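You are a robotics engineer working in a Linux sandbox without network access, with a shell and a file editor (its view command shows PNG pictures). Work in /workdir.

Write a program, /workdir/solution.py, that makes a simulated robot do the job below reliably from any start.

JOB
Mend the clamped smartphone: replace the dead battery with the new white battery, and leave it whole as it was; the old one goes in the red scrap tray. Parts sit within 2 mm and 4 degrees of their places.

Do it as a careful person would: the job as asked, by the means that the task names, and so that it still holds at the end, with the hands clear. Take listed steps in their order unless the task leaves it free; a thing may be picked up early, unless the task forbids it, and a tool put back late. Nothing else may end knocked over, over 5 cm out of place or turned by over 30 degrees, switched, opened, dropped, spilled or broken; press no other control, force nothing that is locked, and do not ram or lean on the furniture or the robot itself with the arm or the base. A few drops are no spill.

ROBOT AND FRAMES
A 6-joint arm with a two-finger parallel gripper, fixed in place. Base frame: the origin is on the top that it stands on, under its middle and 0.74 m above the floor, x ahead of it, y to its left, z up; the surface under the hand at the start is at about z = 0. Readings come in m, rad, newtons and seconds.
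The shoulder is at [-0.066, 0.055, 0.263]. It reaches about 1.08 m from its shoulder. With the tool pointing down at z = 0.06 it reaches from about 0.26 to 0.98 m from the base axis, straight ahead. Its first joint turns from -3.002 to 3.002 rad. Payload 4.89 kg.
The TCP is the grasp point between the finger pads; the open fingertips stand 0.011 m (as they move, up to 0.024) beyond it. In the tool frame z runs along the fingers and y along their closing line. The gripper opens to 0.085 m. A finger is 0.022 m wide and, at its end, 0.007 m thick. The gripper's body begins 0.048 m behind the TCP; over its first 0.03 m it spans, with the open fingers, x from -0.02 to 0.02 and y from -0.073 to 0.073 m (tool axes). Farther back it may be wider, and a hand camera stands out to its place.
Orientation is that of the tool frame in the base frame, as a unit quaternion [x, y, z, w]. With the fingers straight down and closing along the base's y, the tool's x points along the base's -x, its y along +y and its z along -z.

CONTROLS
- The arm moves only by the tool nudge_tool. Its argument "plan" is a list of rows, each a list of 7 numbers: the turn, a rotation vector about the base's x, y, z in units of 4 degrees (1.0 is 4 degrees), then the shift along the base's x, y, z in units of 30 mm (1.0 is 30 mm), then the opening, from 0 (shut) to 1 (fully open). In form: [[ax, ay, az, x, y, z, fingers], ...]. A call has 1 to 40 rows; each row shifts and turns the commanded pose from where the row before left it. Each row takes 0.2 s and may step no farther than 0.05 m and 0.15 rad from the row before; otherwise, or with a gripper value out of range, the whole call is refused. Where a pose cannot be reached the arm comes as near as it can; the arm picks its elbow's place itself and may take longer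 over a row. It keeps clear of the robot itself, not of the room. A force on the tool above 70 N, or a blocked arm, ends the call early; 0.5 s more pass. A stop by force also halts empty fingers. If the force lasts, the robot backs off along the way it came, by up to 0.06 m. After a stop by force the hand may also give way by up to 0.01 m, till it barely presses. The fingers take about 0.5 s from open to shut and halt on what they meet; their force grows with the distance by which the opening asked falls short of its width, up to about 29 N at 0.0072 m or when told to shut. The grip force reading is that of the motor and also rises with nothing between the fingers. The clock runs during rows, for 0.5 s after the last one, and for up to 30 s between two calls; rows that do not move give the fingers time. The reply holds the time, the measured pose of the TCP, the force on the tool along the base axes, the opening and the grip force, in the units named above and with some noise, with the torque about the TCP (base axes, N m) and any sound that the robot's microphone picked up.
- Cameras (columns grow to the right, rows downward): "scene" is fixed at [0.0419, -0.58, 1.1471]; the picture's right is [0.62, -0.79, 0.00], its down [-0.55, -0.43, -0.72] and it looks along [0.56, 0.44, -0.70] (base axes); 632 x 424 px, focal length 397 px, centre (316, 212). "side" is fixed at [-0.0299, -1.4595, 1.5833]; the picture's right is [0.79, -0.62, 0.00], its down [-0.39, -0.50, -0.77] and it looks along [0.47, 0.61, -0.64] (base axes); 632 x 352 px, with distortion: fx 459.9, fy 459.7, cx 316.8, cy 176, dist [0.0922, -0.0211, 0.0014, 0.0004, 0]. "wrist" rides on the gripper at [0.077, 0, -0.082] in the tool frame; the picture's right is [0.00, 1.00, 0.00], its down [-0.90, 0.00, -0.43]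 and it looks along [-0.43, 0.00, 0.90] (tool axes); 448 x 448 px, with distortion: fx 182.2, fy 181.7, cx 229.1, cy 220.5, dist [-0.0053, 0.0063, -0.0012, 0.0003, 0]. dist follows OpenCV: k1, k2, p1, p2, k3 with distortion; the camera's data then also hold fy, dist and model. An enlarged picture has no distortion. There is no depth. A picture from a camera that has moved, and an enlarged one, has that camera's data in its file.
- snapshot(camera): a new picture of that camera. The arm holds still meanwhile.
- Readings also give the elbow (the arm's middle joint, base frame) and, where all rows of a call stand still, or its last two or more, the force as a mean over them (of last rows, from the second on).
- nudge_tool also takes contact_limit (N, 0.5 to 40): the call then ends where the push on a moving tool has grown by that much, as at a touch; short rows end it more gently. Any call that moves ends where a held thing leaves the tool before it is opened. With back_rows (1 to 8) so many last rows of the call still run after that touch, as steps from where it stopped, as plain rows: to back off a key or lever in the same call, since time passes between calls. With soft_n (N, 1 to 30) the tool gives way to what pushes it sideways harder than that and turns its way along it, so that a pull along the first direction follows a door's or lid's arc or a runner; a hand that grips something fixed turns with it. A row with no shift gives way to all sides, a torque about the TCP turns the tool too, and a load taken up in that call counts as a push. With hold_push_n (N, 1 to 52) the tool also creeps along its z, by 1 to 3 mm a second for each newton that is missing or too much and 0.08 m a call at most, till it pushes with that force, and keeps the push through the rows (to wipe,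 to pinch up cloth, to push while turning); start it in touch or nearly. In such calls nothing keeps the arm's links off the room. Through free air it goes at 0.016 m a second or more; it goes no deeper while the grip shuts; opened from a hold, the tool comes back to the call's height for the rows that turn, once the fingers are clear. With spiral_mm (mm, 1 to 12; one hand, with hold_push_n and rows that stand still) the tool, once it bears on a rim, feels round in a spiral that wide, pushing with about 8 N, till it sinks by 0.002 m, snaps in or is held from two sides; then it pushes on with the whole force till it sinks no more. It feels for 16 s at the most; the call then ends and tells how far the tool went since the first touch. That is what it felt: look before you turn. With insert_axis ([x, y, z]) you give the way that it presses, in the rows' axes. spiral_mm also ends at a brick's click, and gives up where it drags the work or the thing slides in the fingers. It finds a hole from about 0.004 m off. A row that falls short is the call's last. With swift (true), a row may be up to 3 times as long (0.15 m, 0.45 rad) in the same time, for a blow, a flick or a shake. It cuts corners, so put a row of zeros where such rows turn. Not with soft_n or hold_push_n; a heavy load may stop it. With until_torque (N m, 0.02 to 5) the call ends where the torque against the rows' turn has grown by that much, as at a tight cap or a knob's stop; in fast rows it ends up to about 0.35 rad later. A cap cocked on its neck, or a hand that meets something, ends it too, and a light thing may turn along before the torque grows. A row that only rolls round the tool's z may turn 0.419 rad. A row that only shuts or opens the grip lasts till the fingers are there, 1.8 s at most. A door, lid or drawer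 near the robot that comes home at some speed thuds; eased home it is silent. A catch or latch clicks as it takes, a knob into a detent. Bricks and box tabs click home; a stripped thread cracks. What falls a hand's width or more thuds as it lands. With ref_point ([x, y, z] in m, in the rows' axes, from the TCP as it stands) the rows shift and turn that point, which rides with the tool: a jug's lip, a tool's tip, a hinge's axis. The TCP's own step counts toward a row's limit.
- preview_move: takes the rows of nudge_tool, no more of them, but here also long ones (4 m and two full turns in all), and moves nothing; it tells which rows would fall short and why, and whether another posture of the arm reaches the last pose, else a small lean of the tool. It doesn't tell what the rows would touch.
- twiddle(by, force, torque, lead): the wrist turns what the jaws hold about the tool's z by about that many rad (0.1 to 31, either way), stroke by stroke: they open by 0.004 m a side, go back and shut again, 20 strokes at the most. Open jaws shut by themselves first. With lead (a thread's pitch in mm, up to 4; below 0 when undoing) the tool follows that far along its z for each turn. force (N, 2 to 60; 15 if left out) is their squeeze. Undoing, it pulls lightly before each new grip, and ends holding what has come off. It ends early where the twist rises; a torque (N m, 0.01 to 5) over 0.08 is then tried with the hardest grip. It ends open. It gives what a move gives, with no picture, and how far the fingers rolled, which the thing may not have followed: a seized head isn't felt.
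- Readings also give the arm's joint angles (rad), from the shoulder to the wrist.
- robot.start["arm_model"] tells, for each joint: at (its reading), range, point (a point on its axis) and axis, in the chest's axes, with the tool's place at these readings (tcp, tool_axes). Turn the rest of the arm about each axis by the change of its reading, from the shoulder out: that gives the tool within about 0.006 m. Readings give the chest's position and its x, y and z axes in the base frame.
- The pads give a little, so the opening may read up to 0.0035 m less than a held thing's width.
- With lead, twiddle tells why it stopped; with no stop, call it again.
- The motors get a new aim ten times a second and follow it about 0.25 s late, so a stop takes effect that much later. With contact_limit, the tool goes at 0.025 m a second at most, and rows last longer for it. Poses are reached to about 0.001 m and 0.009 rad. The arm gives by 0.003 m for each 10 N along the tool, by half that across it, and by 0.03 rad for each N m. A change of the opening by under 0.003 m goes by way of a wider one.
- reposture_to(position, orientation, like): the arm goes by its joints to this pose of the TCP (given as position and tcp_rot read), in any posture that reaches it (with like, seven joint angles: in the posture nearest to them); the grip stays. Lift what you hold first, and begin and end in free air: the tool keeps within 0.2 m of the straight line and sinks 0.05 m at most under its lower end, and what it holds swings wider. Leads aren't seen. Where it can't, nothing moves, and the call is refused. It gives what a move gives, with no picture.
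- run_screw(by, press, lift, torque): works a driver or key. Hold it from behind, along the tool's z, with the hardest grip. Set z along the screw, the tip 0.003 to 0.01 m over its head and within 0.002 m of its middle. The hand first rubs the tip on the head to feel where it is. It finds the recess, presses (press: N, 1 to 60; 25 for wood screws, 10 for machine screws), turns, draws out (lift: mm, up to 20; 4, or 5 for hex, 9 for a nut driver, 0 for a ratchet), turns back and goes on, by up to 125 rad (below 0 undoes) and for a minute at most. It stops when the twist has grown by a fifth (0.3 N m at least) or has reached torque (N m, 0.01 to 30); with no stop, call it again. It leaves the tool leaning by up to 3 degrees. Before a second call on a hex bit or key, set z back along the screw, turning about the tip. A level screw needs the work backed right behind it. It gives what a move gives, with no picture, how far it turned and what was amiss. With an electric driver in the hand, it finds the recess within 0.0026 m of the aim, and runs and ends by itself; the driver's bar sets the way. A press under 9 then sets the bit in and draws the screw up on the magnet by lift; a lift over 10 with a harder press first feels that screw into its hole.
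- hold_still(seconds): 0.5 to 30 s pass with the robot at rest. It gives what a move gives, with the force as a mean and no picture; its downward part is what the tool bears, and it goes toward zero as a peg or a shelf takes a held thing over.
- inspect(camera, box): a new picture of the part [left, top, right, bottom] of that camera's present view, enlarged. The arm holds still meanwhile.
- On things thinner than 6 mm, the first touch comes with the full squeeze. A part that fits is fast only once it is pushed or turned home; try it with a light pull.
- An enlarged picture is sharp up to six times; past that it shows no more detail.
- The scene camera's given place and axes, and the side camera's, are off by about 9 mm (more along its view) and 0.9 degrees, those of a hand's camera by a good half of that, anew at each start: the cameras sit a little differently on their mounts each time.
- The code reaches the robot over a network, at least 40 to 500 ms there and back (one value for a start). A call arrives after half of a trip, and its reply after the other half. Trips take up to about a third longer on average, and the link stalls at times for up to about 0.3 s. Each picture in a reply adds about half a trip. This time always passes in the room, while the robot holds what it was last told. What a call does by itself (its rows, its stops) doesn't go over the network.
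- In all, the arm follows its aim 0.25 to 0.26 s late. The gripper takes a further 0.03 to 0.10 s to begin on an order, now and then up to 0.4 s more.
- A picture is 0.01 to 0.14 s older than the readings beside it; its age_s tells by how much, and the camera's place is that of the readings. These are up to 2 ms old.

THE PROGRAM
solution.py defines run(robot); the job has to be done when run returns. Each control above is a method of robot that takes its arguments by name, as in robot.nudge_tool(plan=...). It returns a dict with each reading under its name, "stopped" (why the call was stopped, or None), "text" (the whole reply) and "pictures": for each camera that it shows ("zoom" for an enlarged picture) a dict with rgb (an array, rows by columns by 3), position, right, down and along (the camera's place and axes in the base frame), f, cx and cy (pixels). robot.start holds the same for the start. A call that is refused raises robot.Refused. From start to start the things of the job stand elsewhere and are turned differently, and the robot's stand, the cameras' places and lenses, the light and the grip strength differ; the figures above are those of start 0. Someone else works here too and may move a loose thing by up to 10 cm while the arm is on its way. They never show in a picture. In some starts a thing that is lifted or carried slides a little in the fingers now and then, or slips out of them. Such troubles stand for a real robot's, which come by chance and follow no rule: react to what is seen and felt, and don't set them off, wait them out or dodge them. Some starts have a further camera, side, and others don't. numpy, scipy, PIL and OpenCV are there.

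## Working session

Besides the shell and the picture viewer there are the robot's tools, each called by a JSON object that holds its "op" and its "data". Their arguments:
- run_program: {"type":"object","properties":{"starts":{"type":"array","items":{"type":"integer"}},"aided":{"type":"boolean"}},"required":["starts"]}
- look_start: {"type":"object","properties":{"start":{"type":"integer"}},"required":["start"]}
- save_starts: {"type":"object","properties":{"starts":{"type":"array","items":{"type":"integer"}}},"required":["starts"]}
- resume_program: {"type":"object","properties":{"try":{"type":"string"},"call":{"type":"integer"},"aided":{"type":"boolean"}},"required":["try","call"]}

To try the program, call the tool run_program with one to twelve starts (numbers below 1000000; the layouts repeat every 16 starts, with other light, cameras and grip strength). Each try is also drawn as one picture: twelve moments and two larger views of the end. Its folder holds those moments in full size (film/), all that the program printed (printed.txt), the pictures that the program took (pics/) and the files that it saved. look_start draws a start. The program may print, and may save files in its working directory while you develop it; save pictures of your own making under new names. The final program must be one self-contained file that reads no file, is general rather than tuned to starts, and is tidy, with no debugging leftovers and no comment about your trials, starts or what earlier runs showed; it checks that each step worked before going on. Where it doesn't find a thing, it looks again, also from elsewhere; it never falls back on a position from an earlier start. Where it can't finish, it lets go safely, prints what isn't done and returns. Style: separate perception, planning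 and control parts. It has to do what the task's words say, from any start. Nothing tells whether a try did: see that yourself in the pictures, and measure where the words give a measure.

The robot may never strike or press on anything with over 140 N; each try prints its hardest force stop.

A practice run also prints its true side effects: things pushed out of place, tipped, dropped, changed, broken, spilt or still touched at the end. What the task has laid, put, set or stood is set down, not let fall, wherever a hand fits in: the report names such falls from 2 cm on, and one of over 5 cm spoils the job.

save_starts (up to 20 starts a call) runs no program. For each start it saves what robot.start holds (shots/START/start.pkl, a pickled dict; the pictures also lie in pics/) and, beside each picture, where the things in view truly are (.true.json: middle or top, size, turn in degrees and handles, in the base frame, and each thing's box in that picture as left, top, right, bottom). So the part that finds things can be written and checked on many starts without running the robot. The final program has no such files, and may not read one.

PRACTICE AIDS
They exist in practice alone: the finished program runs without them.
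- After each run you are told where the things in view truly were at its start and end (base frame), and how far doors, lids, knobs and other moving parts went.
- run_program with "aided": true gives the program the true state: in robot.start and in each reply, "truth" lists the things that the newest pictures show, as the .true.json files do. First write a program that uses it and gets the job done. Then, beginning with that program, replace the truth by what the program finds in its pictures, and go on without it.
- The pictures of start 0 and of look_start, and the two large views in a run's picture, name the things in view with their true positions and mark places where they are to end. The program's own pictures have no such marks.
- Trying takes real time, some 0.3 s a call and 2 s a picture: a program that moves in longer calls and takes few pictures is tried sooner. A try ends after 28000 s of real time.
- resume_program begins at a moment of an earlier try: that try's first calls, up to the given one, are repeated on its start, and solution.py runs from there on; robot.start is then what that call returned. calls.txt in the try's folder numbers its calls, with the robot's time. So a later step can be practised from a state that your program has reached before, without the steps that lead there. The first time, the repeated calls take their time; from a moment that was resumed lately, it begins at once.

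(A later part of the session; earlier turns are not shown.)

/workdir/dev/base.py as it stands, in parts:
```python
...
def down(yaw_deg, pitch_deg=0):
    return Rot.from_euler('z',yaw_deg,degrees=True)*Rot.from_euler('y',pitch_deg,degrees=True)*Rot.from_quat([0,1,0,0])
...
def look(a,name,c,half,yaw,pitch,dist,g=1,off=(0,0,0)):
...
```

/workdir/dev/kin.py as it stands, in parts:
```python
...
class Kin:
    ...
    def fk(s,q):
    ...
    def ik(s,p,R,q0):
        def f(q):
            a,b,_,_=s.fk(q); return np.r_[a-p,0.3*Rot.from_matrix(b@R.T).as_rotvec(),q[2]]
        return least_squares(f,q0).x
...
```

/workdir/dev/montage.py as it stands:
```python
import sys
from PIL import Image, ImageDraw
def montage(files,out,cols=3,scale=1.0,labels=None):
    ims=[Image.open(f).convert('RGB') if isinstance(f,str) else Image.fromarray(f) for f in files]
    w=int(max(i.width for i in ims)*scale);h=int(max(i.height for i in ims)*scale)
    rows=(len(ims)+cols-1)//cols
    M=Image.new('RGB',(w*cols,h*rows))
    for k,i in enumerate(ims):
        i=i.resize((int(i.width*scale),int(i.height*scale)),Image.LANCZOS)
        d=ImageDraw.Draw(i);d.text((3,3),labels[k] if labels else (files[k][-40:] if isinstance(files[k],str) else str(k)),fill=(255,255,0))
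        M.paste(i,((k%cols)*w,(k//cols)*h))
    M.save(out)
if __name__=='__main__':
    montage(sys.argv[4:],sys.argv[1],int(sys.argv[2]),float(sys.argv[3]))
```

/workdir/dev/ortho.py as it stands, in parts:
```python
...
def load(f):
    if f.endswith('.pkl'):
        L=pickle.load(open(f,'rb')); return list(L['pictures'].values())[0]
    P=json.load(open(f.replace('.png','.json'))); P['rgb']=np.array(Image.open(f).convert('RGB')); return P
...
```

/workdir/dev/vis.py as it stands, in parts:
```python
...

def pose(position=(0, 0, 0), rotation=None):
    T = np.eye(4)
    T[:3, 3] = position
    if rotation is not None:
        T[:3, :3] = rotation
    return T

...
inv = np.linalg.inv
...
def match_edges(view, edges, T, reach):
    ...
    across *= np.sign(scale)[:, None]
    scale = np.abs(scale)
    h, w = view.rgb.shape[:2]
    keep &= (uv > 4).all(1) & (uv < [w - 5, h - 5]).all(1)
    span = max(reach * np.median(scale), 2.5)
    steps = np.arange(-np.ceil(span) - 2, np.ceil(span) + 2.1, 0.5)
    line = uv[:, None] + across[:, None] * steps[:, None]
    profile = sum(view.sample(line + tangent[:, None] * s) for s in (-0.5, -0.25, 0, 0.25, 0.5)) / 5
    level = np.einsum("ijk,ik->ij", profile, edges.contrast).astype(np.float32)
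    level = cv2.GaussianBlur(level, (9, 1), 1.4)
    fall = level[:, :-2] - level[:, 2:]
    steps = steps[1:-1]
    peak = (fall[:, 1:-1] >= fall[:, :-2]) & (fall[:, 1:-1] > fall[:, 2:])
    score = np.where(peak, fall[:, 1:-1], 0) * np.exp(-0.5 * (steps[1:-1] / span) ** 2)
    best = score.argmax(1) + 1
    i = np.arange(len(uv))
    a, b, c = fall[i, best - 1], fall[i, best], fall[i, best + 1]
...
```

View /tmp/m.png

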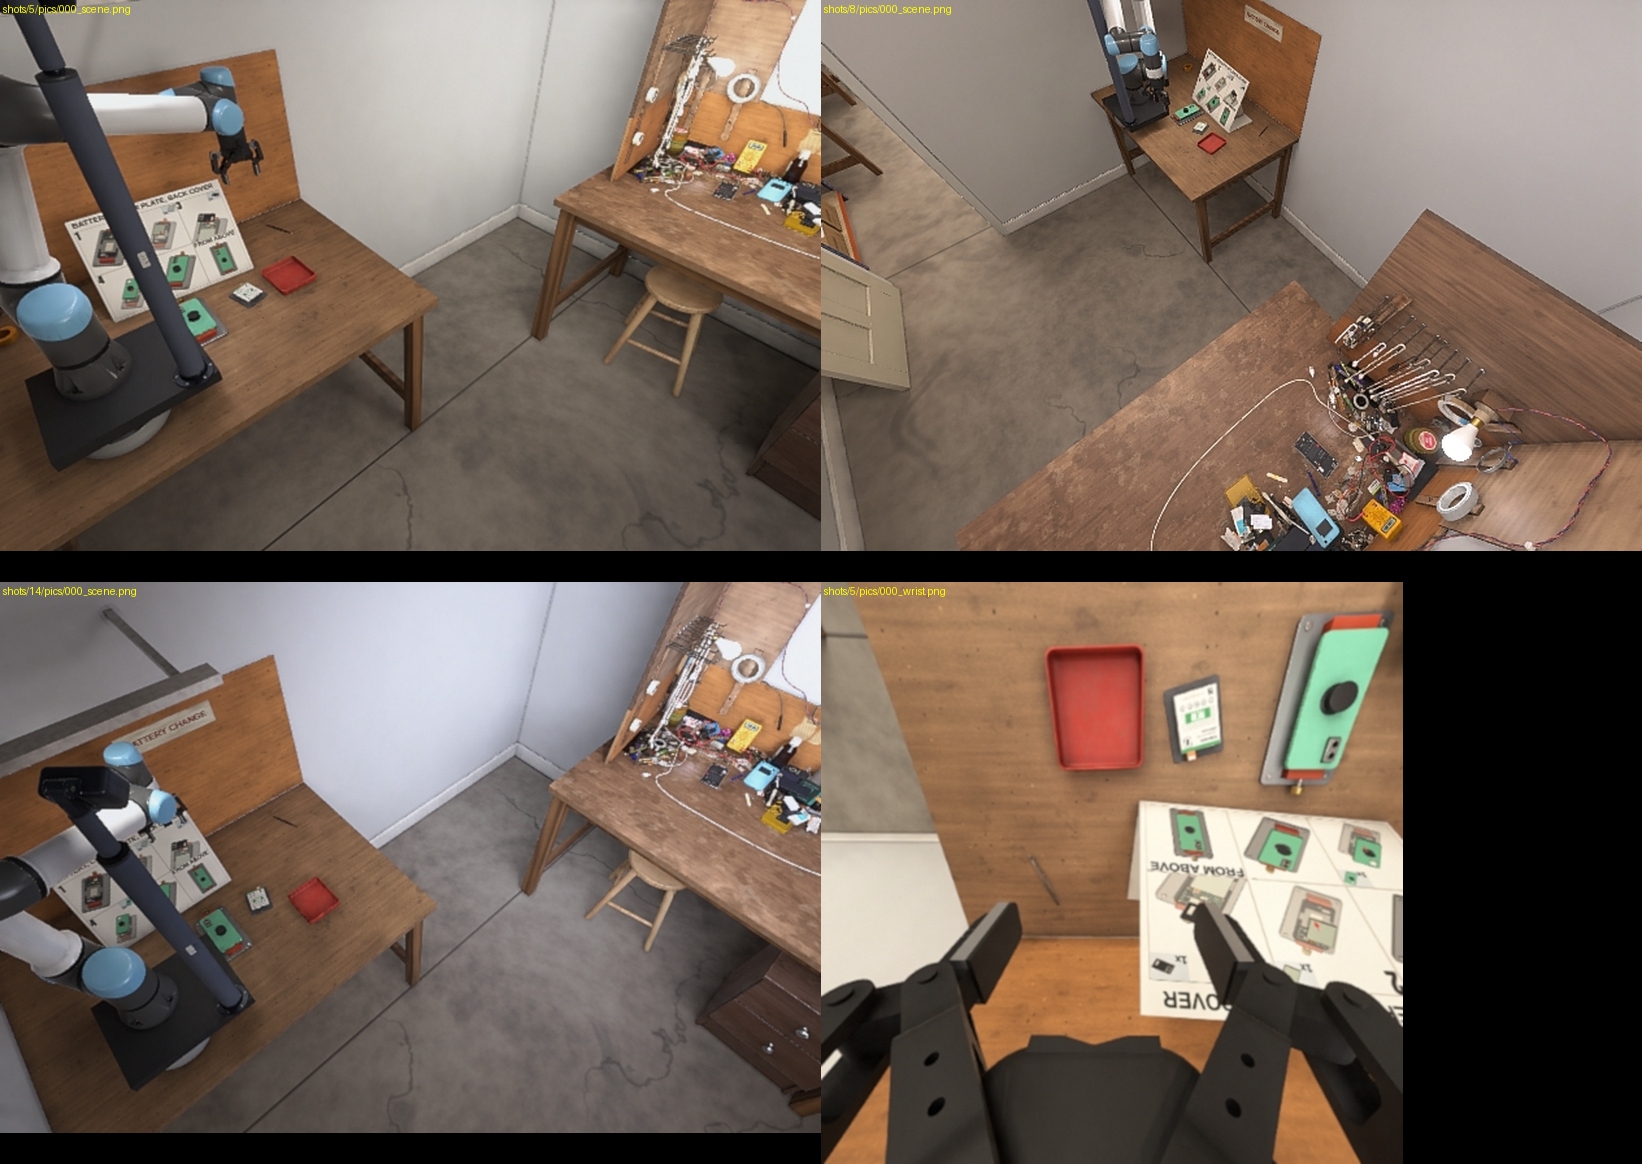

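```bash
mkdir -p /workdir/dev/src; cd /workdir/dev/src; cat > a_head.py <<'E'
"""Replace the dead battery of a clamped smartphone.

The program finds the phone, calibrates the hand camera on it, takes off the back cover and the camera
cover plate, puts the dead battery in the scrap tray, and fits the new battery, the plate and the cover.

Poses are 4 x 4 matrices. Lengths are in metres, except in the drawings of the parts, which are in mm.
A part's frame lies at the middle of its top face, with y toward the phone's camera end and z up.
"""
from dataclasses import dataclass

import cv2
import numpy as np
from numpy.linalg import inv, norm
from scipy.spatial.transform import Rotation

MM = 0.001
DEG = np.pi / 180


class Unfinished(Exception):
    """The job cannot go on."""


class Retry(Exception):
    """This attempt at a step failed; the step begins again with a new look."""


# ---------------------------------------------------------------------------------------------------------------
# Geometry
# ---------------------------------------------------------------------------------------------------------------

def pose(position=(0, 0, 0), rotvec=(0, 0, 0)):
    matrix = np.eye(4)
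    matrix[:3, :3] = Rotation.from_rotvec(rotvec).as_matrix()
    matrix[:3, 3] = position
    return matrix


def flat_pose(position, yaw):
    return pose(position, (0, 0, yaw))


def twist(vector):
    return pose(vector[:3], vector[3:])


def apply(frame, points):
    return np.asarray(points, float) @ frame[:3, :3].T + frame[:3, 3]


def rotvec_of(frame):
    return Rotation.from_matrix(frame[:3, :3]).as_rotvec()


def yaw_of(frame):
    return np.arctan2(frame[1, 0] - frame[0, 1], frame[0, 0] + frame[1, 1])


def tilt_of(frame):
    return np.arccos(np.clip(abs(frame[2, 2]), 0, 1))


def wrap(angle):
    return (angle + np.pi) % (2 * np.pi) - np.pi


def at_height(frame, z):
    moved = frame.copy()
    moved[2, 3] = z
    return moved


def raised(frame, rise):
    return at_height(frame, frame[2, 3] + rise)


def gap(a, b):
    """Distance and angle between two poses."""
    return norm(a[:3, 3] - b[:3, 3]), norm(rotvec_of(inv(a) @ b))


E
cat > b_parts.py <<'E'
# ---------------------------------------------------------------------------------------------------------------
# The parts
# ---------------------------------------------------------------------------------------------------------------

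BRIGHTER, DARKER = (0.58, 0.58, 0.58), (-0.58, -0.58, -0.58)
GREENER, REDDER, WARMER = (-0.8, 0.8, 0.0), (0.8, -0.8, 0.0), (0.8, 0.0, -0.8)


@dataclass(frozen=True)
class Outline:
    """A rounded rectangle on a part, in mm. contrast tells how its inside differs from its outside."""
    x: float
    y: float
    z: float
    width: float
    length: float
    radius: float
    contrast: tuple
    wall: float = 0.0
    sides: tuple = (0, 1, 2, 3)

    def trace(self, spacing):
        """Points and outward normals along the chosen sides (0: +x, 1: +y, 2: -x, 3: -y)."""
        straight = (self.width / 2 - self.radius, self.length / 2 - self.radius)
        for side in self.sides:
            normal = np.array([np.cos(side * np.pi / 2), np.sin(side * np.pi / 2)])
            along = np.array([-normal[1], normal[0]])
            out, half = straight[side % 2], straight[1 - side % 2]
            middle = np.array([self.x, self.y]) + normal * out
            count = int(2 * half / spacing)
            for offset in (np.arange(count) - (count - 1) / 2) * spacing:
                yield middle + normal * self.radius + along * offset, normal
            count = round(np.pi / 2 * self.radius / spacing)
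            for k in range(count):
                angle = (k + 0.5) / count * np.pi / 2
                outward = normal * np.cos(angle) + along * np.sin(angle)
                yield middle + along * half + outward * self.radius, outward


def circle(x, y, z, diameter, contrast, wall=0.0):
    return Outline(x, y, z, diameter, diameter, diameter / 2, contrast, wall)


class Drawing:
    """The edges by which a part is known, as points in its frame."""

    def __init__(self, *outlines, spacing=1.5):
        rows = np.array([[*point, outline.z, *normal, 0, outline.wall, *outline.contrast]
                         for outline in outlines for point, normal in outline.trace(spacing)])
        self.points, self.normals = rows[:, :3] * MM, rows[:, 3:6]
        self.wall, self.contrast = rows[:, 6] * MM, rows[:, 7:]
        self.radius = norm(self.points[:, :2], axis=1).max()


@dataclass(frozen=True, eq=False)
class Part:
    name: str
    size: tuple
    drawing: Drawing
    grip_point: tuple = None
    grip_width: float = None
    seat: tuple = None


BATTERY_SIZE = (56 * MM, 72 * MM, 5 * MM)
BATTERY_GRIP = (0, 0, -3.8 * MM)
BATTERY_SEAT = (0, -11.2 * MM, -1.8 * MM)
BATTERY_RINGS = (-19.4, -9.85, -0.3, 9.2, 18.7)

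COVER = Part(
    "back cover", (72 * MM, 148 * MM, 7 * MM),
    Drawing(Outline(0, 0, 0, 72, 148, 7, GREENER, wall=7),
            circle(0, -8, 14.9, 31.8, REDDER, wall=15),
            Outline(-18, 50, 0.3, 18.2, 32.4, 1, REDDER)),
    grip_point=(0, -8 * MM, 3.5 * MM), grip_width=32 * MM, seat=(0, 0, 0))

PLATE = Part(
    "camera cover plate", (62 * MM, 42 * MM, 1.2 * MM),
    Drawing(Outline(0, 0, 0, 62, 42, 3.5, DARKER, wall=1.2),
            Outline(21.5, -4, 0.6, 7, 20, 0, BRIGHTER),
            Outline(-18, 2.1, 5.3, 16, 29.8, 4, BRIGHTER, wall=5.3),
            circle(-18, 9, 6.6, 7.8, DARKER),
            circle(-18, -5, 6.6, 7.8, DARKER), spacing=1.2),
    grip_point=(-18 * MM, 2 * MM, 1.0 * MM), grip_width=16 * MM, seat=(0, 48 * MM, -1.6 * MM))

NEW_BATTERY = Part(
    "new battery", BATTERY_SIZE,
    Drawing(Outline(0, 0, 0, 56, 72, 2, BRIGHTER, wall=5),
            Outline(0, 33.2, 0.5, 54, 4.4, 0, GREENER, sides=(3,)),
            Outline(0, -5.8, 0.6, 33.7, 11.6, 0, GREENER),
            Outline(17.3, 23, 0.7, 3.4, 7.3, 0, DARKER),
            *(circle(x, -19, 0.7, 6.2, DARKER) for x in BATTERY_RINGS)),
    grip_point=BATTERY_GRIP, grip_width=56 * MM, seat=BATTERY_SEAT)

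DEAD_BATTERY = Part(
    "dead battery", BATTERY_SIZE,
    Drawing(Outline(0, -5.6, 0.6, 33.6, 31.3, 15.6, REDDER),
            Outline(0, -5.6, 0.6, 24, 11.5, 0, BRIGHTER, sides=(2,)),
            Outline(17.3, 23, 0.7, 3.4, 7.3, 0, BRIGHTER),
            Outline(14, 41, -1, 12, 12, 0, WARMER, sides=(0, 2)),
            *(circle(x, -19, 0.7, 6.2, BRIGHTER) for x in (BATTERY_RINGS[0], BATTERY_RINGS[-1])), spacing=1.0),
    grip_point=BATTERY_GRIP, grip_width=56 * MM, seat=BATTERY_SEAT)

TRAY = Part("scrap tray", (125 * MM, 140 * MM, 24 * MM), Drawing(Outline(0, 0, 0, 125, 140, 12, REDDER), spacing=3))

PHONE_TOP = 32 * MM


E
cat > c_percep.py <<'E'
# ---------------------------------------------------------------------------------------------------------------
# Perception
# ---------------------------------------------------------------------------------------------------------------

SEARCH_CELL = 2 * MM
FREELY, LEVEL, LEVEL_AT_HEIGHT = (0, 1, 2, 3, 4, 5), (0, 1, 2, 5), (0, 1, 5)


def fingertip_reach(opening):
    """How far the fingertips stand beyond the TCP."""
    return np.interp(opening / MM, (20, 35, 45, 55.3, 62.4, 70, 85), (24.1, 23.1, 21.6, 19.9, 18.6, 16.5, 10.9)) * MM


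def camera_pose(picture):
    axes = np.column_stack([picture["right"], picture["down"], picture["along"]])
    return pose(picture["position"], Rotation.from_matrix(axes).as_rotvec())


class View:
    """A picture with its camera's pose. For the hand camera, tool and opening tell what the gripper hides."""

    def __init__(self, picture, camera=None, tool=None, opening=None):
        self.rgb = np.asarray(picture["rgb"], np.float32)
        self.focal = float(picture["f"])
        self.centre = np.array([picture["cx"], picture["cy"]], float)
        self.camera = camera_pose(picture) if camera is None else camera
        self.tool, self.opening = tool, opening

    def project(self, points, camera=None):
        camera = self.camera if camera is None else camera
        local = (points - camera[:3, 3]) @ camera[:3, :3]
        return local[..., :2] / np.maximum(local[..., 2:], MM) * self.focal + self.centre

    def point_at(self, pixel, z):
        ray = self.camera[:3, :3] @ np.append((np.asarray(pixel) - self.centre) / self.focal, 1)
        return self.camera[:3, 3] + ray * (z - self.camera[2, 3]) / min(ray[2], -0.01)

    def pixel_size(self, point):
        return norm(point - self.camera[:3, 3]) / self.focal

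    def sample(self, pixels, rgb=None):
        pixels = np.asarray(pixels, np.float32)
        return cv2.remap(self.rgb if rgb is None else rgb, pixels[..., 0], pixels[..., 1], cv2.INTER_CUBIC,
                         borderMode=cv2.BORDER_REPLICATE)

    def shows(self, points):
        pixels = self.project(points)
        shown = ((pixels > 3) & (pixels < np.array(self.rgb.shape[1::-1]) - 4)).all(-1)
        return shown if self.tool is None else shown & ~self._behind_gripper(points)

    def _behind_gripper(self, points):
        to_tool = inv(self.tool)
        points, eye = apply(to_tool, points), apply(to_tool, self.camera[:3, 3])
        tip = fingertip_reach(self.opening)
        hidden = np.zeros(points.shape[:-1], bool)
        for x in (13 * MM, 4 * MM, -4 * MM, -13 * MM):
            share = (eye[0] - x) / np.maximum(eye[0] - points[..., 0], eye[0] - x)
            side = abs(eye[1] + share * (points[..., 1] - eye[1])) - self.opening / 2
            above_tip = tip + MM - (eye[2] + share * (points[..., 2] - eye[2]))
            thickness = np.interp(above_tip, (8 * MM, 10 * MM, 35 * MM, 60 * MM), (9 * MM, 20 * MM, 24 * MM, 70 * MM))
            finger = (above_tip > 0) & (side > -1.5 * MM) & (side < thickness)
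            palm = (above_tip > 55 * MM) & (side < thickness)
            hidden |= (points[..., 0] < 13 * MM) & (finger | palm)
        return hidden

    def from_above(self, centre, radius, cell):
        """The picture laid on the level plane through centre: its colours, what it shows, and the cells' places."""
        offsets = np.arange(-round(radius / cell), round(radius / cell) + 1) * cell
        x, y = np.meshgrid(centre[0] + offsets, centre[1] + offsets)
        places = np.stack([x, y, np.full_like(x, centre[2])], -1)
        smooth = cv2.GaussianBlur(self.rgb, (0, 0), max(0.4 * cell / self.pixel_size(centre), 0.3))
        return np.maximum(self.sample(self.project(places), smooth), 0), self.shows(places), places


class Matches:
    """The picture's edges that lie next to those of a drawing at a given pose."""

    def __init__(self, view, drawing, frame, reach):
        points, clear = self._clear_edges(view, drawing, frame)
        world, normals = apply(frame, points), drawing.normals @ frame[:3, :3].T
        clear &= view.shows(world)
        pixels = view.project(world)
        tangent = view.project(world + np.cross(frame[:3, 2], normals) * MM) - pixels
        across = tangent[:, ::-1] * (1, -1) / np.maximum(norm(tangent, axis=1, keepdims=True), 1e-9)
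        per_mm = np.sum((view.project(world + normals * MM) - pixels) * across, axis=1)
        across, per_mm = across * np.sign(per_mm)[:, None], np.maximum(abs(per_mm), 1e-3)
        span = np.clip(reach * np.median(per_mm), 2.0, 40.0)
        shift, found = self._steepest_step(view, pixels, across, tangent, drawing.contrast, span)
        found &= clear
        self.view, self.expected, self.total = view, int(clear.sum()), len(clear)
        self.points, self.pixels = points[found], (pixels + across * shift[:, None])[found]
        self.across = (across / per_mm[:, None])[found]
        self.tolerance = max(0.3, 0.6 / np.median(per_mm))

    @staticmethod
    def _clear_edges(view, drawing, frame):
        """An edge whose side wall faces the camera counts only where that wall looks thin."""
        sight = apply(inv(frame), view.camera[:3, 3]) - drawing.points
        wall_width = drawing.wall * np.sum(sight * drawing.normals, axis=1) / np.maximum(sight[:, 2], MM)
        points = drawing.points.copy()
        points[:, 2] -= np.where(wall_width > 0, drawing.wall / 2, 0)
        return points, wall_width < 1.2 * MM

    @staticmethod
    def _steepest_step(view, pixels, across, tangent, contrast, span):
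        steps = np.arange(-np.ceil(span) - 2, np.ceil(span) + 2.1, 0.5)
        lines = pixels[:, None] + across[:, None] * steps[:, None]
        profile = np.mean([view.sample(lines + tangent[:, None] * s) for s in (-0.4, 0, 0.4)], axis=0)
        level = cv2.GaussianBlur(np.einsum("ijk,ik->ij", profile, contrast).astype(np.float32), (9, 1), 1.4)
        fall = level[:, :-2] - level[:, 2:]
        before, here, after, steps = fall[:, :-2], fall[:, 1:-1], fall[:, 2:], steps[2:-2]
        peaks = np.where((here >= before) & (here > after), here, 0)
        best = (np.sqrt(np.maximum(peaks, 0)) * np.exp(-0.5 * (steps / span) ** 2)).argmax(1)
        pick = np.arange(len(pixels)), best
        bend = np.minimum(before[pick] - 2 * here[pick] + after[pick], -1e-6)
        return steps[best] + 0.25 * (before[pick] - after[pick]) / bend, peaks[pick] > 3

    def misfit(self, frame, camera=None):
        """How far each edge of the picture lies from the drawing's, in mm."""
        return np.sum((self.view.project(apply(frame, self.points), camera) - self.pixels) * self.across, axis=1)


def robust_solve(misfit, damping, scale, rounds=4):
    """The parameters, near zero, that make misfit small, with little weight on misfits well over scale."""
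    x = np.zeros(len(damping))
    for _ in range(rounds):
        error = misfit(x)
        slope = np.column_stack([(misfit(x + step) - error) / 1e-6 for step in np.eye(len(x)) * 1e-6])
        weighted = slope / (1 + (error[:, None] / scale) ** 2)
        x -= np.linalg.solve(weighted.T @ slope + np.diag(damping ** 2), weighted.T @ error + damping ** 2 * x)
    return x


@dataclass
class Sighting:
    """A part's pose, the share of its visible edges that agree with it, and the matched edges."""
    pose: np.ndarray
    quality: float
    matches: Matches


def fit(view, drawing, frame, freedom=FREELY, reaches=(4, 3, 2, 1.2, 0.8, 0.6)):
    """Move a drawing from a rough pose till its edges lie on the picture's."""
    basis = np.eye(6)[:, freedom]
    for reach in reaches:
        matches = Matches(view, drawing, frame, reach)
        if len(matches.points) < 20:
            return Sighting(frame, 0.0, matches)
        damping = reach * np.array([40, 40, 120, 15, 15, 3.0]) @ basis
        step = robust_solve(lambda x: matches.misfit(frame @ twist(basis @ x)), damping,
                            max(0.25 * reach, 0.4 * matches.tolerance), rounds=3)
        frame = frame @ twist(basis @ step)
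    agreeing = np.sum(abs(matches.misfit(frame)) < matches.tolerance)
    return Sighting(frame, agreeing / max(matches.expected, 0.35 * matches.total), matches)


def edge_responses(colours, shown, contrasts):
    """For each contrast and each of 16 directions, a map of how clearly such an edge runs through a cell."""
    valid = cv2.erode(shown.astype(np.uint8), np.ones((3, 3), np.uint8))
    responses = []
    for contrast in contrasts:
        level = np.log(colours + 25) @ contrast.astype(np.float32)
        dx, dy = cv2.Sobel(level, -1, 1, 0) / 8, cv2.Sobel(level, -1, 0, 1) / 8
        weight = valid / (np.hypot(dx, dy) + 0.08)
        dx, dy = (cv2.GaussianBlur(d * weight, (0, 0), 0.8) for d in (dx, dy))
        responses.append([(-dx * np.cos(a) - dy * np.sin(a)).astype(np.float32) for a in np.arange(16) * np.pi / 8])
    return responses


def rough_poses(view, drawing, centre, radius, heights, count):
    """The level poses around centre at which a drawing's edges lie best on the picture's."""
    stride = max(1, len(drawing.points) // 110)
    points, normals = drawing.points[::stride], drawing.normals[::stride]
    contrasts, kinds = np.unique(drawing.contrast[::stride], axis=0, return_inverse=True)
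    margin = int((drawing.radius + 20 * MM) / SEARCH_CELL)
    candidates = []
    for z in heights:
        middle = np.array([centre[0], centre[1], z])
        colours, shown, places = view.from_above(middle, radius + margin * SEARCH_CELL, SEARCH_CELL)
        responses = edge_responses(colours, shown, contrasts)
        size = len(places) - 2 * margin
        sight = middle - view.camera[:3, 3]
        parallax = points[:, 2:] * sight[:2] / max(-sight[2], 0.05)
        for yaw in np.arange(0, 360, 6) * DEG:
            turned = flat_pose((0, 0, 0), yaw)
            cells = np.round((apply(turned, points)[:, :2] + parallax) / SEARCH_CELL).astype(int) + margin
            directions = np.round((np.arctan2(normals[:, 1], normals[:, 0]) + yaw) * 8 / np.pi).astype(int) % 16
            score = np.zeros((size, size), np.float32)
            for (column, row), kind, direction in zip(np.clip(cells, 0, 2 * margin), kinds.ravel(), directions):
                score += responses[kind][direction][row:row + size, column:column + size]
            row, column = np.unravel_index(score.argmax(), score.shape)
            candidates.append((score[row, column], flat_pose(places[row + margin, column + margin], yaw)))
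    chosen = []
    for _, frame in sorted(candidates, key=lambda candidate: -candidate[0]):
        if all(distance > 15 * MM or angle > 15 * DEG for distance, angle in (gap(frame, other) for other in chosen)):
            chosen.append(frame)
            if len(chosen) == count:
                break
    return chosen


def search(view, drawing, centre, radius, heights, freedom=FREELY):
    """The best sighting of a drawing within radius of centre."""
    sightings = [fit(view, drawing, frame, freedom) for frame in rough_poses(view, drawing, centre, radius, heights, 5)]
    return max(sightings, key=lambda sighting: sighting.quality)


def green_spots(view):
    """Where on the bench the green patches of a picture would lie, the largest first."""
    red, green, blue = cv2.split(view.rgb + 10)
    mask = (green > 1.15 * red) & (green > 0.97 * blue) & (green > 45)
    count, _, stats, centres = cv2.connectedComponentsWithStats(mask.astype(np.uint8))
    spots = []
    for k in range(1, count):
        point = view.point_at(centres[k], PHONE_TOP)
        area = stats[k, cv2.CC_STAT_AREA] * view.pixel_size(point) ** 2
        if 0.15 < norm(point[:2]) < 1.0 and area > 4e-4:
            spots.append((area, point))
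    return [point for _, point in sorted(spots, key=lambda spot: -spot[0])]


E
cd /workdir; cat > dev/tp.py <<'E'
import sys,time,pickle; sys.path.insert(0,'/workdir/dev')
exec(''.join(open(f'/workdir/dev/src/{n}.py').read() for n in ('a_head','b_parts','c_percep')))
from ortho import load
from montage import montage
np.set_printoptions(precision=2,suppress=True,linewidth=170)
MOUNT=pickle.load(open('/workdir/dev/ba3.pkl','rb'))[0] if False else np.array([[1,.003,.002,-.004],[-.003,1,.004,.001],[-.002,-.004,1,.001],[0,0,0,1]])
NOM=np.eye(4); NOM[:3,:3]=Rotation.from_matrix(np.column_stack([(0,1,0),(-.9027,0,-.4303),(-.4303,0,.9027)])).as_matrix(); NOM[:3,3]=(.077,0,-.0817)
import vis
MOUNT=pickle.load(open('/workdir/dev/ba3.pkl','rb'))[0]
def mk(f,op=0.085):
    P=load(f); c=camera_pose(P); return View(P,c@MOUNT,c@inv(NOM),op)
def show(s,d,sc=2):
    v=s.matches.view; im=cv2.resize(v.rgb.astype(np.uint8),None,fx=sc,fy=sc,interpolation=cv2.INTER_CUBIC)
    W=apply(s.pose,d.points); sh=v.shows(W)
    for p,k in zip(v.project(W),sh): cv2.circle(im,tuple(int(a) for a in (p+.5)*sc),1,(255,255,0) if k else (0,0,255),-1)
    ok=abs(s.matches.misfit(s.pose))<s.matches.tolerance
    for p,k in zip(s.matches.pixels,ok): cv2.circle(im,tuple(int(a) for a in (p+.5)*sc),1,(0,255,255) if k else (255,0,0),-1)
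    return im
def desc(T): return f'{T[:3,3]*1000} yaw {yaw_of(T)/DEG:.2f} tilt {T[:2,2]/DEG}'
if __name__=='__main__':
    R='/workdir/runs/011_start0/'; ims=[]
    for f,part,c,op in [('A0',COVER,(.41,.29),.085),('A5',COVER,(.41,.29),.085),('B0',NEW_BATTERY,(.55,.33),.085),('B6',NEW_BATTERY,(.55,.33),.085),('C0',COVER,(.46,.09),.085),('D0',DEAD_BATTERY,(.41,.29),.085),('D3',PLATE,(.41,.29),.085),('E0',PLATE,(.56,.14),.085),('F0',DEAD_BATTERY,(.41,.29),.085),('H0',COVER,(.41,.29),.031),('H2',PLATE,(.41,.32),.015),('H3',PLATE,(.56,.14),.015)]:
        v=mk(R+f+'.pkl',op); t=time.time()
        s=search(v,part.drawing,c,0.12,(.005,.018,.031,.044)); print(f,part.name,desc(s.pose),'q',round(s.quality,2),s.matches.expected,s.matches.total,'t',round(time.time()-t,2))
        print('     others',[(p.name[:4],round(search(v,p.drawing,c,0.12,(.005,.018,.031,.044)).quality,2)) for p in (COVER,PLATE,NEW_BATTERY,DEAD_BATTERY,TRAY) if p is not part])
        ims.append(show(s,part.drawing))
    montage(ims,'/tmp/m.png',4,0.5)
E
python3 dev/tp.py
```

```text
A0 back cover [404.7  279.2   31.64] yaw -0.01 tilt [-0.12 -0.06] q 0.95 394 414 t 0.89
     others [('came', np.float64(0.37)), ('new ', np.float64(0.4)), ('dead', np.float64(0.52)), ('scra', np.float64(0.53))]
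A5 back cover [404.5  279.11  31.63] yaw 0.01 tilt [-0.12 -0.04] q 0.92 414 414 t 0.76
     others [('came', np.float64(0.19)), ('new ', np.float64(0.39)), ('dead', np.float64(0.51)), ('scra', np.float64(0.62))]
B0 new battery [555.37 319.46  18.48] yaw -15.82 tilt [-0.1   0.02] q 1.0 332 332 t 0.64
     others [('back', np.float64(0.61)), ('came', np.float64(0.44)), ('dead', np.float64(0.21)), ('scra', np.float64(0.33))]
B6 new battery [555.64 319.58  18.68] yaw -15.79 tilt [0.13 0.02] q 1.0 332 332 t 0.65
     others [('back', np.float64(0.48)), ('came', np.float64(0.49)), ('dead', np.float64(0.22)), ('scra', np.float64(0.34))]
C0 back cover [461.93  86.39   6.52] yaw -0.01 tilt [-0.09  0.02] q 0.95 394 414 t 0.81
     others [('came', np.float64(0.31)), ('new ', np.float64(0.39)), ('dead', np.float64(0.54)), ('scra', np.float64(0.62))]
D0 dead battery [404.54 268.05  29.65] yaw -0.03 tilt [-1.12  0.28] q 0.89 199 199 t 0.83
     others [('back', np.float64(0.29)), ('came', np.float64(0.52)), ('new ', np.float64(0.36)), ('scra', np.float64(0.41))]
D3 camera cover plate [408.4  324.79  40.91] yaw 0.07 tilt [-0.12 -1.69] q 0.59 295 318 t 0.68
     others [('back', np.float64(0.34)), ('new ', np.float64(0.36)), ('dead', np.float64(0.88)), ('scra', np.float64(0.23))]
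E0 camera cover plate [567.43 135.56   1.35] yaw -0.13 tilt [-0.24 -0.16] q 0.98 308 318 t 0.79
     others [('back', np.float64(0.47)), ('new ', np.float64(0.3)), ('dead', np.float64(0.3)), ('scra', 0.0)]
F0 dead battery [404.44 267.86  29.39] yaw 0.02 tilt [-1.23 -0.2 ] q 0.98 199 199 t 0.83
     others [('back', np.float64(0.27)), ('came', np.float64(0.57)), ('new ', np.float64(0.35)), ('scra', np.float64(0.26))]
H0 back cover [405.2  278.37  48.66] yaw -0.14 tilt [-0.95 -0.15] q 0.9 164 414 t 0.73
     others [('came', np.float64(0.4)), ('new ', np.float64(0.33)), ('dead', np.float64(0.23)), ('scra', np.float64(0.38))]
H2 camera cover plate [412.57 330.14  16.32] yaw -0.64 tilt [-1.43  1.85] q 0.43 229 318 t 0.71
     others [('back', np.float64(0.43)), ('new ', np.float64(0.32)), ('dead', np.float64(0.24)), ('scra', np.float64(0.43))]
H3 camera cover plate [565.89 134.72  39.26] yaw -0.12 tilt [0.1  0.28] q 0.92 200 318 t 0.73
     others [('back', np.float64(0.26)), ('new ', np.float64(0.29)), ('dead', np.float64(0.14)), ('scra', np.float64(0.43))]
```

View /tmp/m.png

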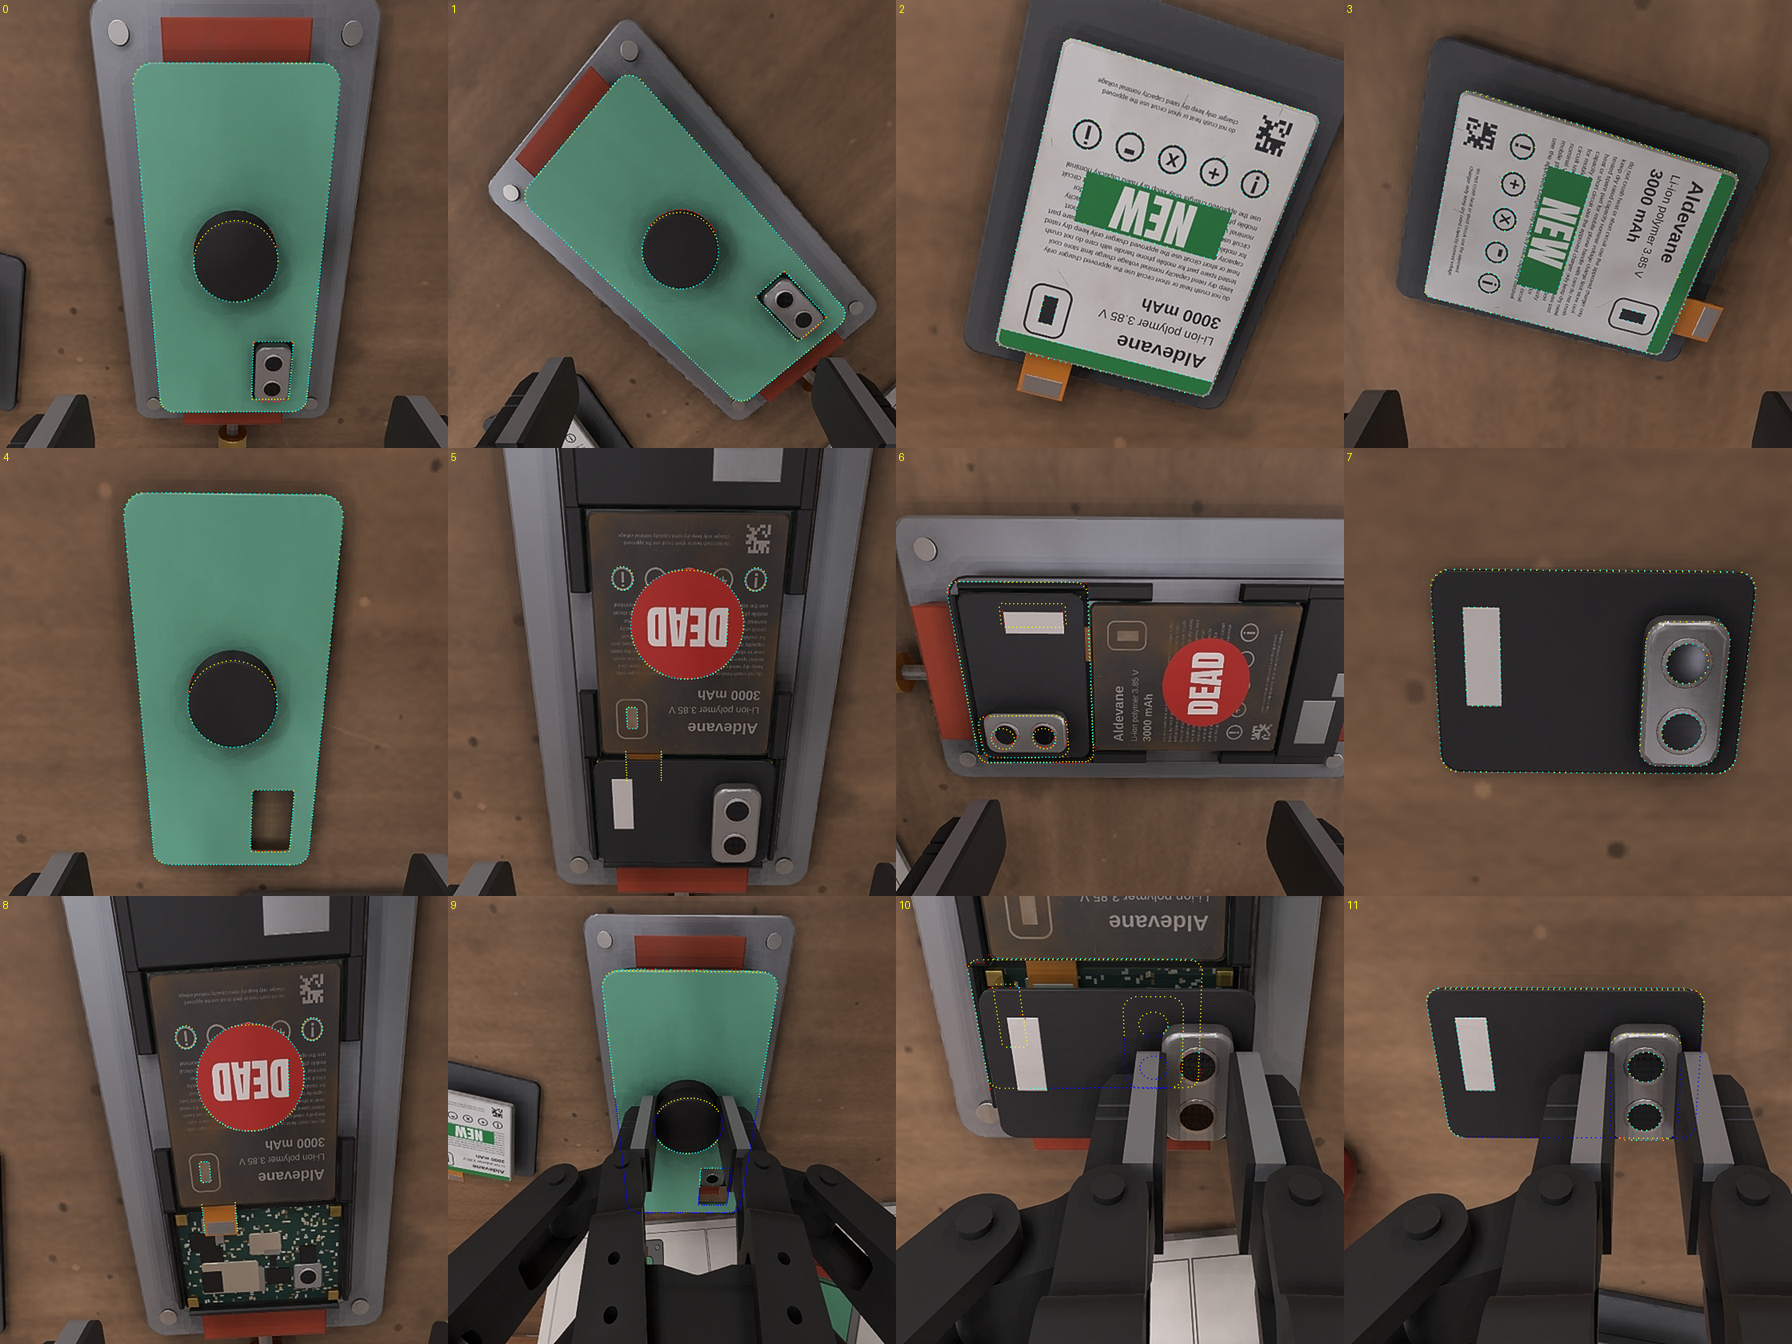

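```bash
cd /workdir; grep -h -i "heard" runs/00[5-9]*/printed.txt | head -8; grep -h "mean force" runs/008*/printed.txt | head -3; python3 - <<'E'
import sys,pickle,json,glob; sys.path.insert(0,'dev')
import numpy as np
from kin import *
from base import down
log=pickle.load(open('runs/013_start1/log.pkl','rb'))
print(log[2][3]); print(log[2][4])
zs=set()
for n in range(16):
    try: s=pickle.load(open(f'shots/{n}/start.pkl','rb'))
    except: continue
    th={}
    for f in glob.glob(f'shots/{n}/pics/*.true.json'):
        for t in json.load(open(f))['things']: th[t['name']]=t
    c=th['green back cover']; zs.add(tuple(c['foot_top_z'])+tuple(c['size']))
    K=Kin(s); y=np.radians(c['yaw']); R=np.array([[np.cos(y),-np.sin(y)],[np.sin(y),np.cos(y)]]); o=np.array(c['centre'][:2])
    p0=np.array(s['position']); b0=R.T@(p0[:2]-o); end=np.array([.1,-.08])
    pts=[(b0,p0[2])]
    if b0[1]>.03:
        z=max(.31,p0[2]); pts+=[(b0,z),(b0+(end-b0)*(b0[1]-.03)/(b0[1]-end[1]),z)]
    pts.append((end,.22)); q=np.array(s['joint angles']); worst=9;j2=9
    for (a,za),(b,zb) in zip(pts,pts[1:]):
        for t in np.linspace(0,1,6):
            p=np.r_[o+R@(a+(b-a)*t),za+(zb-za)*t]; q=K.ik(p,down(0).as_matrix(),q); _,_,P,top=K.fk(q)
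            worst=min(worst,(R.T@(top[:2]-o))[0]+.604); j2=min(j2,q[1])
    print(n,np.round(b0,2),'elbow-wall',round(worst,3),'j2',round(j2,2))
print(zs)
s=pickle.load(open('shots/0/start.pkl','rb'));K=Kin(s);q=K.ik(np.array([.278,.348,.40]),down(0).as_matrix(),np.array(s['joint angles']));print(K.fk(q)[3][0]+.2,q)
E
```

```text
  t 16.4 [0.4037, 0.272, 0.06] [-0.3  0.3 90.2] F [1.2, -0.7, 0.2] T [0.0, -0.02, -0.01] o 0.0309 28.9 ['mean force: [0.56, -1.53, 0.29]', 'heard: pop']
  t 65.2 [0.3854, 0.3313, 0.056] [ 0.4  0.  89.8] F [0.6, 0.1, 1.5] T [-0.03, 0.0, 0.03] o 0.0147 28.6 ['mean force: [0.71, -0.59, 0.59]', 'heard: pop']
  t 94.9 [0.4047, 0.2702, 0.0457] [-0.1  0.4 90.3] F [-0.9, -0.3, 0.6] T [0.01, 0.04, 0.01] o 0.0556 28.5 ['mean force: [-0.41, -0.06, 0.4]', 'heard: pop']
  t 169.6 [0.3858, 0.3307, 0.0551] [-0.3 -0.1 89.6] F [2.7, -2.8, 0.3] T [0.01, -0.05, -0.03] o 0.0148 28.7 ['mean force: [1.79, -2.24, 0.17]', 'heard: snap']
  t 180.9 [0.3859, 0.3305, 0.0549] [-0.1 -0.1 89.6] F [0.7, -0.4, 0.1] T [-0.03, -0.04, 0.02] o 0.0297 0.1 ['mean force: [0.1, 0.04, 0.08]', 'heard: pop']
  t 200.4 [0.4038, 0.2716, 0.0596] [-0.1 -0.1 89.6] F [-1.1, -2.0, -0.9] T [0.0, -0.01, 0.01] o 0.0307 29.2 ['heard: snap', "stopped in row 8: the force on the tool changed by as much as was asked; the commanded pose now lies on the row's line, as far along as the tool got"]
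  t 126.8 [0.5544, 0.3201, 0.035] [ 0.   0.2 73.9] F [-0.4, 0.4, -0.6] T [0.01, -0.03, 0.02] o 0.0557 29.3 ['mean force: [0.18, -0.18, -0.03]']
  t 138.1 [0.4044, 0.2687, 0.0488] [ 0.   0.  89.6] F [-0.5, -0.7, 0.2] T [0.01, 0.0, 0.02] o 0.0001 16.7 ['mean force: [0.25, 0.02, 0.15]']
  t 139.3 [0.4042, 0.2691, 0.0488] [-0.1 -0.1 89.6] F [-0.4, -1.0, 2.5] T [-0.03, 0.0, -0.03] o 0.0001 16.7 ['mean force: [0.53, -1.35, 2.87]']
{'stopped': None, 'text': "time_s: 6.0\nposition: [0.5006, 0.2007, 0.2985]\ntcp_rot: [0.0, 1.0, 0.002, -0.002]\nforce: [0.8, 0.5, -0.7]\nft_torque: [0.01, 0.03, 0.01]\nopening: 0.0851\nfinger_force: 0.1\njoint angles: [0.145, 0.005, 0.0, 1.951, 1.953, 1.567, 0.147]\nelbow: [0.06, 0.0081, 0.6876]\njoints allow a turn about the tool's z of: [2.793, -3.142]\nchest position: [-0.0, -0.0, 0.263]\nchest axes: [[1.0, 0.0, 0.0], [0.0, 1.0, 0.0], [0.0, 0.0, 1.0]]", 'time_s': 6.0, 'position': [0.5006, 0.2007, 0.2985], 'tcp_rot': [0.0, 1.0, 0.002, -0.002], 'force': [0.8, 0.5, -0.7], 'ft_torque': [0.01, 0.03, 0.01], 'opening': 0.0851, 'finger_force': 0.1, 'joint angles': [0.145, 0.005, 0.0, 1.951, 1.953, 1.567, 0.147], 'elbow': [0.06, 0.0081, 0.6876], "joints allow a turn about the tool's z of": [2.793, -3.142], 'chest position': [-0.0, -0.0, 0.263], 'chest axes': [[1.0, 0.0, 0.0], [0.0, 1.0, 0.0], [0.0, 0.0, 1.0]], 'truth': [{'name': 'white battery', 'centre': [0.555, 0.198, 0.017], 'size': [0.055, 0.084, 0.005], 'yaw': 34.0, 'tilt': 0, 'foot_top_z': [0.014, 0.019]}, {'name': 'camera cover plate', 'centre': [0.404, 0.228, 0.032], 'size': [0.061, 0.041, 0.007], 'yaw': 0.0, 'tilt': 0, 'foot_top_z': [0.029, 0.036]}, {'name': 'green back cover', 'centre': [0.404, 0.18, 0.036], 'size': [0.072, 0.148, 0.022], 'yaw': 0.0, 'tilt': 0, 'foot_top_z': [0.025, 0.047]}, {'name':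 'red scrap tray', 'top': [0.703, 0.288, 0.003], 'size': [0.108, 0.124], 'yaw': -2.0}, {'name': 'battery rest', 'centre': [0.559, 0.193, 0.007], 'size': [0.074, 0.094, 0.014], 'yaw': 34.0, 'tilt': 0, 'foot_top_z': [0.0, 0.014]}, {'name': 'leaflet', 'centre': [0.336, 0.409, 0.133], 'size': [0.42, 0.193, 0.265], 'yaw': 8.0, 'tilt': 0, 'foot_top_z': [0.0, 0.265]}, {'name': 'red scrap tray', 'centre': [0.703, 0.288, 0.012], 'size': [0.125, 0.14, 0.024], 'yaw': -2.0, 'tilt': 0, 'foot_top_z': [0.0, 0.024]}]}
{'stopped': None, 'text': 'time_s: 7.1\nposition: [0.5, 0.2018, 0.2984]\ntcp_rot: [0.0, 1.0, 0.0, 0.0]\nforce: [0.1, -0.7, -0.7]\nmean force: [0.06, 0.01, -0.07]\nft_torque: [0.03, 0.0, 0.01]\nopening: 0.0851\nfinger_force: 0.1\njoint angles: [0.148, 0.003, 0.0, 1.953, 1.957, 1.571, 0.15]\nelbow: [0.06, 0.0081, 0.6876]\nchest position: [-0.0, -0.0, 0.263]\nchest axes: [[1.0, 0.0, 0.0], [0.0, 1.0, 0.0], [0.0, 0.0, 1.0]]', 'time_s': 7.1, 'position': [0.5, 0.2018, 0.2984], 'tcp_rot': [0.0, 1.0, 0.0, 0.0], 'force': [0.1, -0.7, -0.7], 'mean force': [0.06, 0.01, -0.07], 'ft_torque': [0.03, 0.0, 0.01], 'opening': 0.0851, 'finger_force': 0.1, 'joint angles': [0.148, 0.003, 0.0, 1.953, 1.957, 1.571, 0.15], 'elbow': [0.06, 0.0081, 0.6876], 'chest position': [-0.0, -0.0, 0.263], 'chest axes': [[1.0, 0.0, 0.0], [0.0, 1.0, 0.0], [0.0, 0.0, 1.0]], 'truth': [{'name': 'white battery', 'centre': [0.555, 0.198, 0.017], 'size': [0.055, 0.084, 0.005], 'yaw': 34.0, 'tilt': 0, 'foot_top_z': [0.014, 0.019]}, {'name': 'camera cover plate', 'centre': [0.404, 0.228, 0.032], 'size': [0.061, 0.041, 0.007], 'yaw': 0.0, 'tilt': 0, 'foot_top_z': [0.029, 0.036]}, {'name': 'green back cover', 'centre': [0.404, 0.18, 0.036], 'size': [0.072, 0.148, 0.022], 'yaw': 0.0, 'tilt': 0, 'foot_top_z': [0.025, 0.047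]}, {'name': 'red scrap tray', 'top': [0.703, 0.288, 0.003], 'size': [0.108, 0.124], 'yaw': -2.0}, {'name': 'battery rest', 'centre': [0.559, 0.193, 0.007], 'size': [0.074, 0.094, 0.014], 'yaw': 34.0, 'tilt': 0, 'foot_top_z': [0.0, 0.014]}, {'name': 'leaflet', 'centre': [0.336, 0.409, 0.133], 'size': [0.42, 0.193, 0.265], 'yaw': 8.0, 'tilt': 0, 'foot_top_z': [0.0, 0.265]}, {'name': 'red scrap tray', 'centre': [0.703, 0.288, 0.012], 'size': [0.125, 0.14, 0.024], 'yaw': -2.0, 'tilt': 0, 'foot_top_z': [0.0, 0.024]}], 'pictures': {}}
0 [-0.25  0.28] elbow-wall 0.152 j2 -0.09
1 [-0.12  0.27] elbow-wall 0.153 j2 -0.14
2 [ 0.08 -0.17] elbow-wall 0.2 j2 -0.28
3 [-0.07  0.08] elbow-wall 0.164 j2 -0.2
4 [ 0.08 -0.02] elbow-wall 0.245 j2 -0.17
5 [0.28 0.13] elbow-wall 0.293 j2 -0.23
6 [ 0.17 -0.2 ] elbow-wall 0.279 j2 -0.23
7 [-0.1   0.26] elbow-wall 0.242 j2 -0.28
8 [ 0.26 -0.29] elbow-wall 0.271 j2 -0.3
9 [-0.05  0.26] elbow-wall 0.252 j2 -0.26
10 [-0.06  0.1 ] elbow-wall 0.206 j2 -0.23
11 [-0.13  0.28] elbow-wall 0.165 j2 -0.11
13 [0.14 0.06] elbow-wall 0.27 j2 0.03
14 [0.04 0.21] elbow-wall 0.205 j2 -0.33
15 [-0.03  0.16] elbow-wall 0.214 j2 -0.09
{(0.025, 0.047, 0.072, 0.148, 0.022)}
0.09359576895238284 [ 6.78798879e-01 -2.43141835e-01 -4.04546933e-20  1.89925841e+00
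  1.65627337e+00  1.57088028e+00  6.78748880e-01]
```

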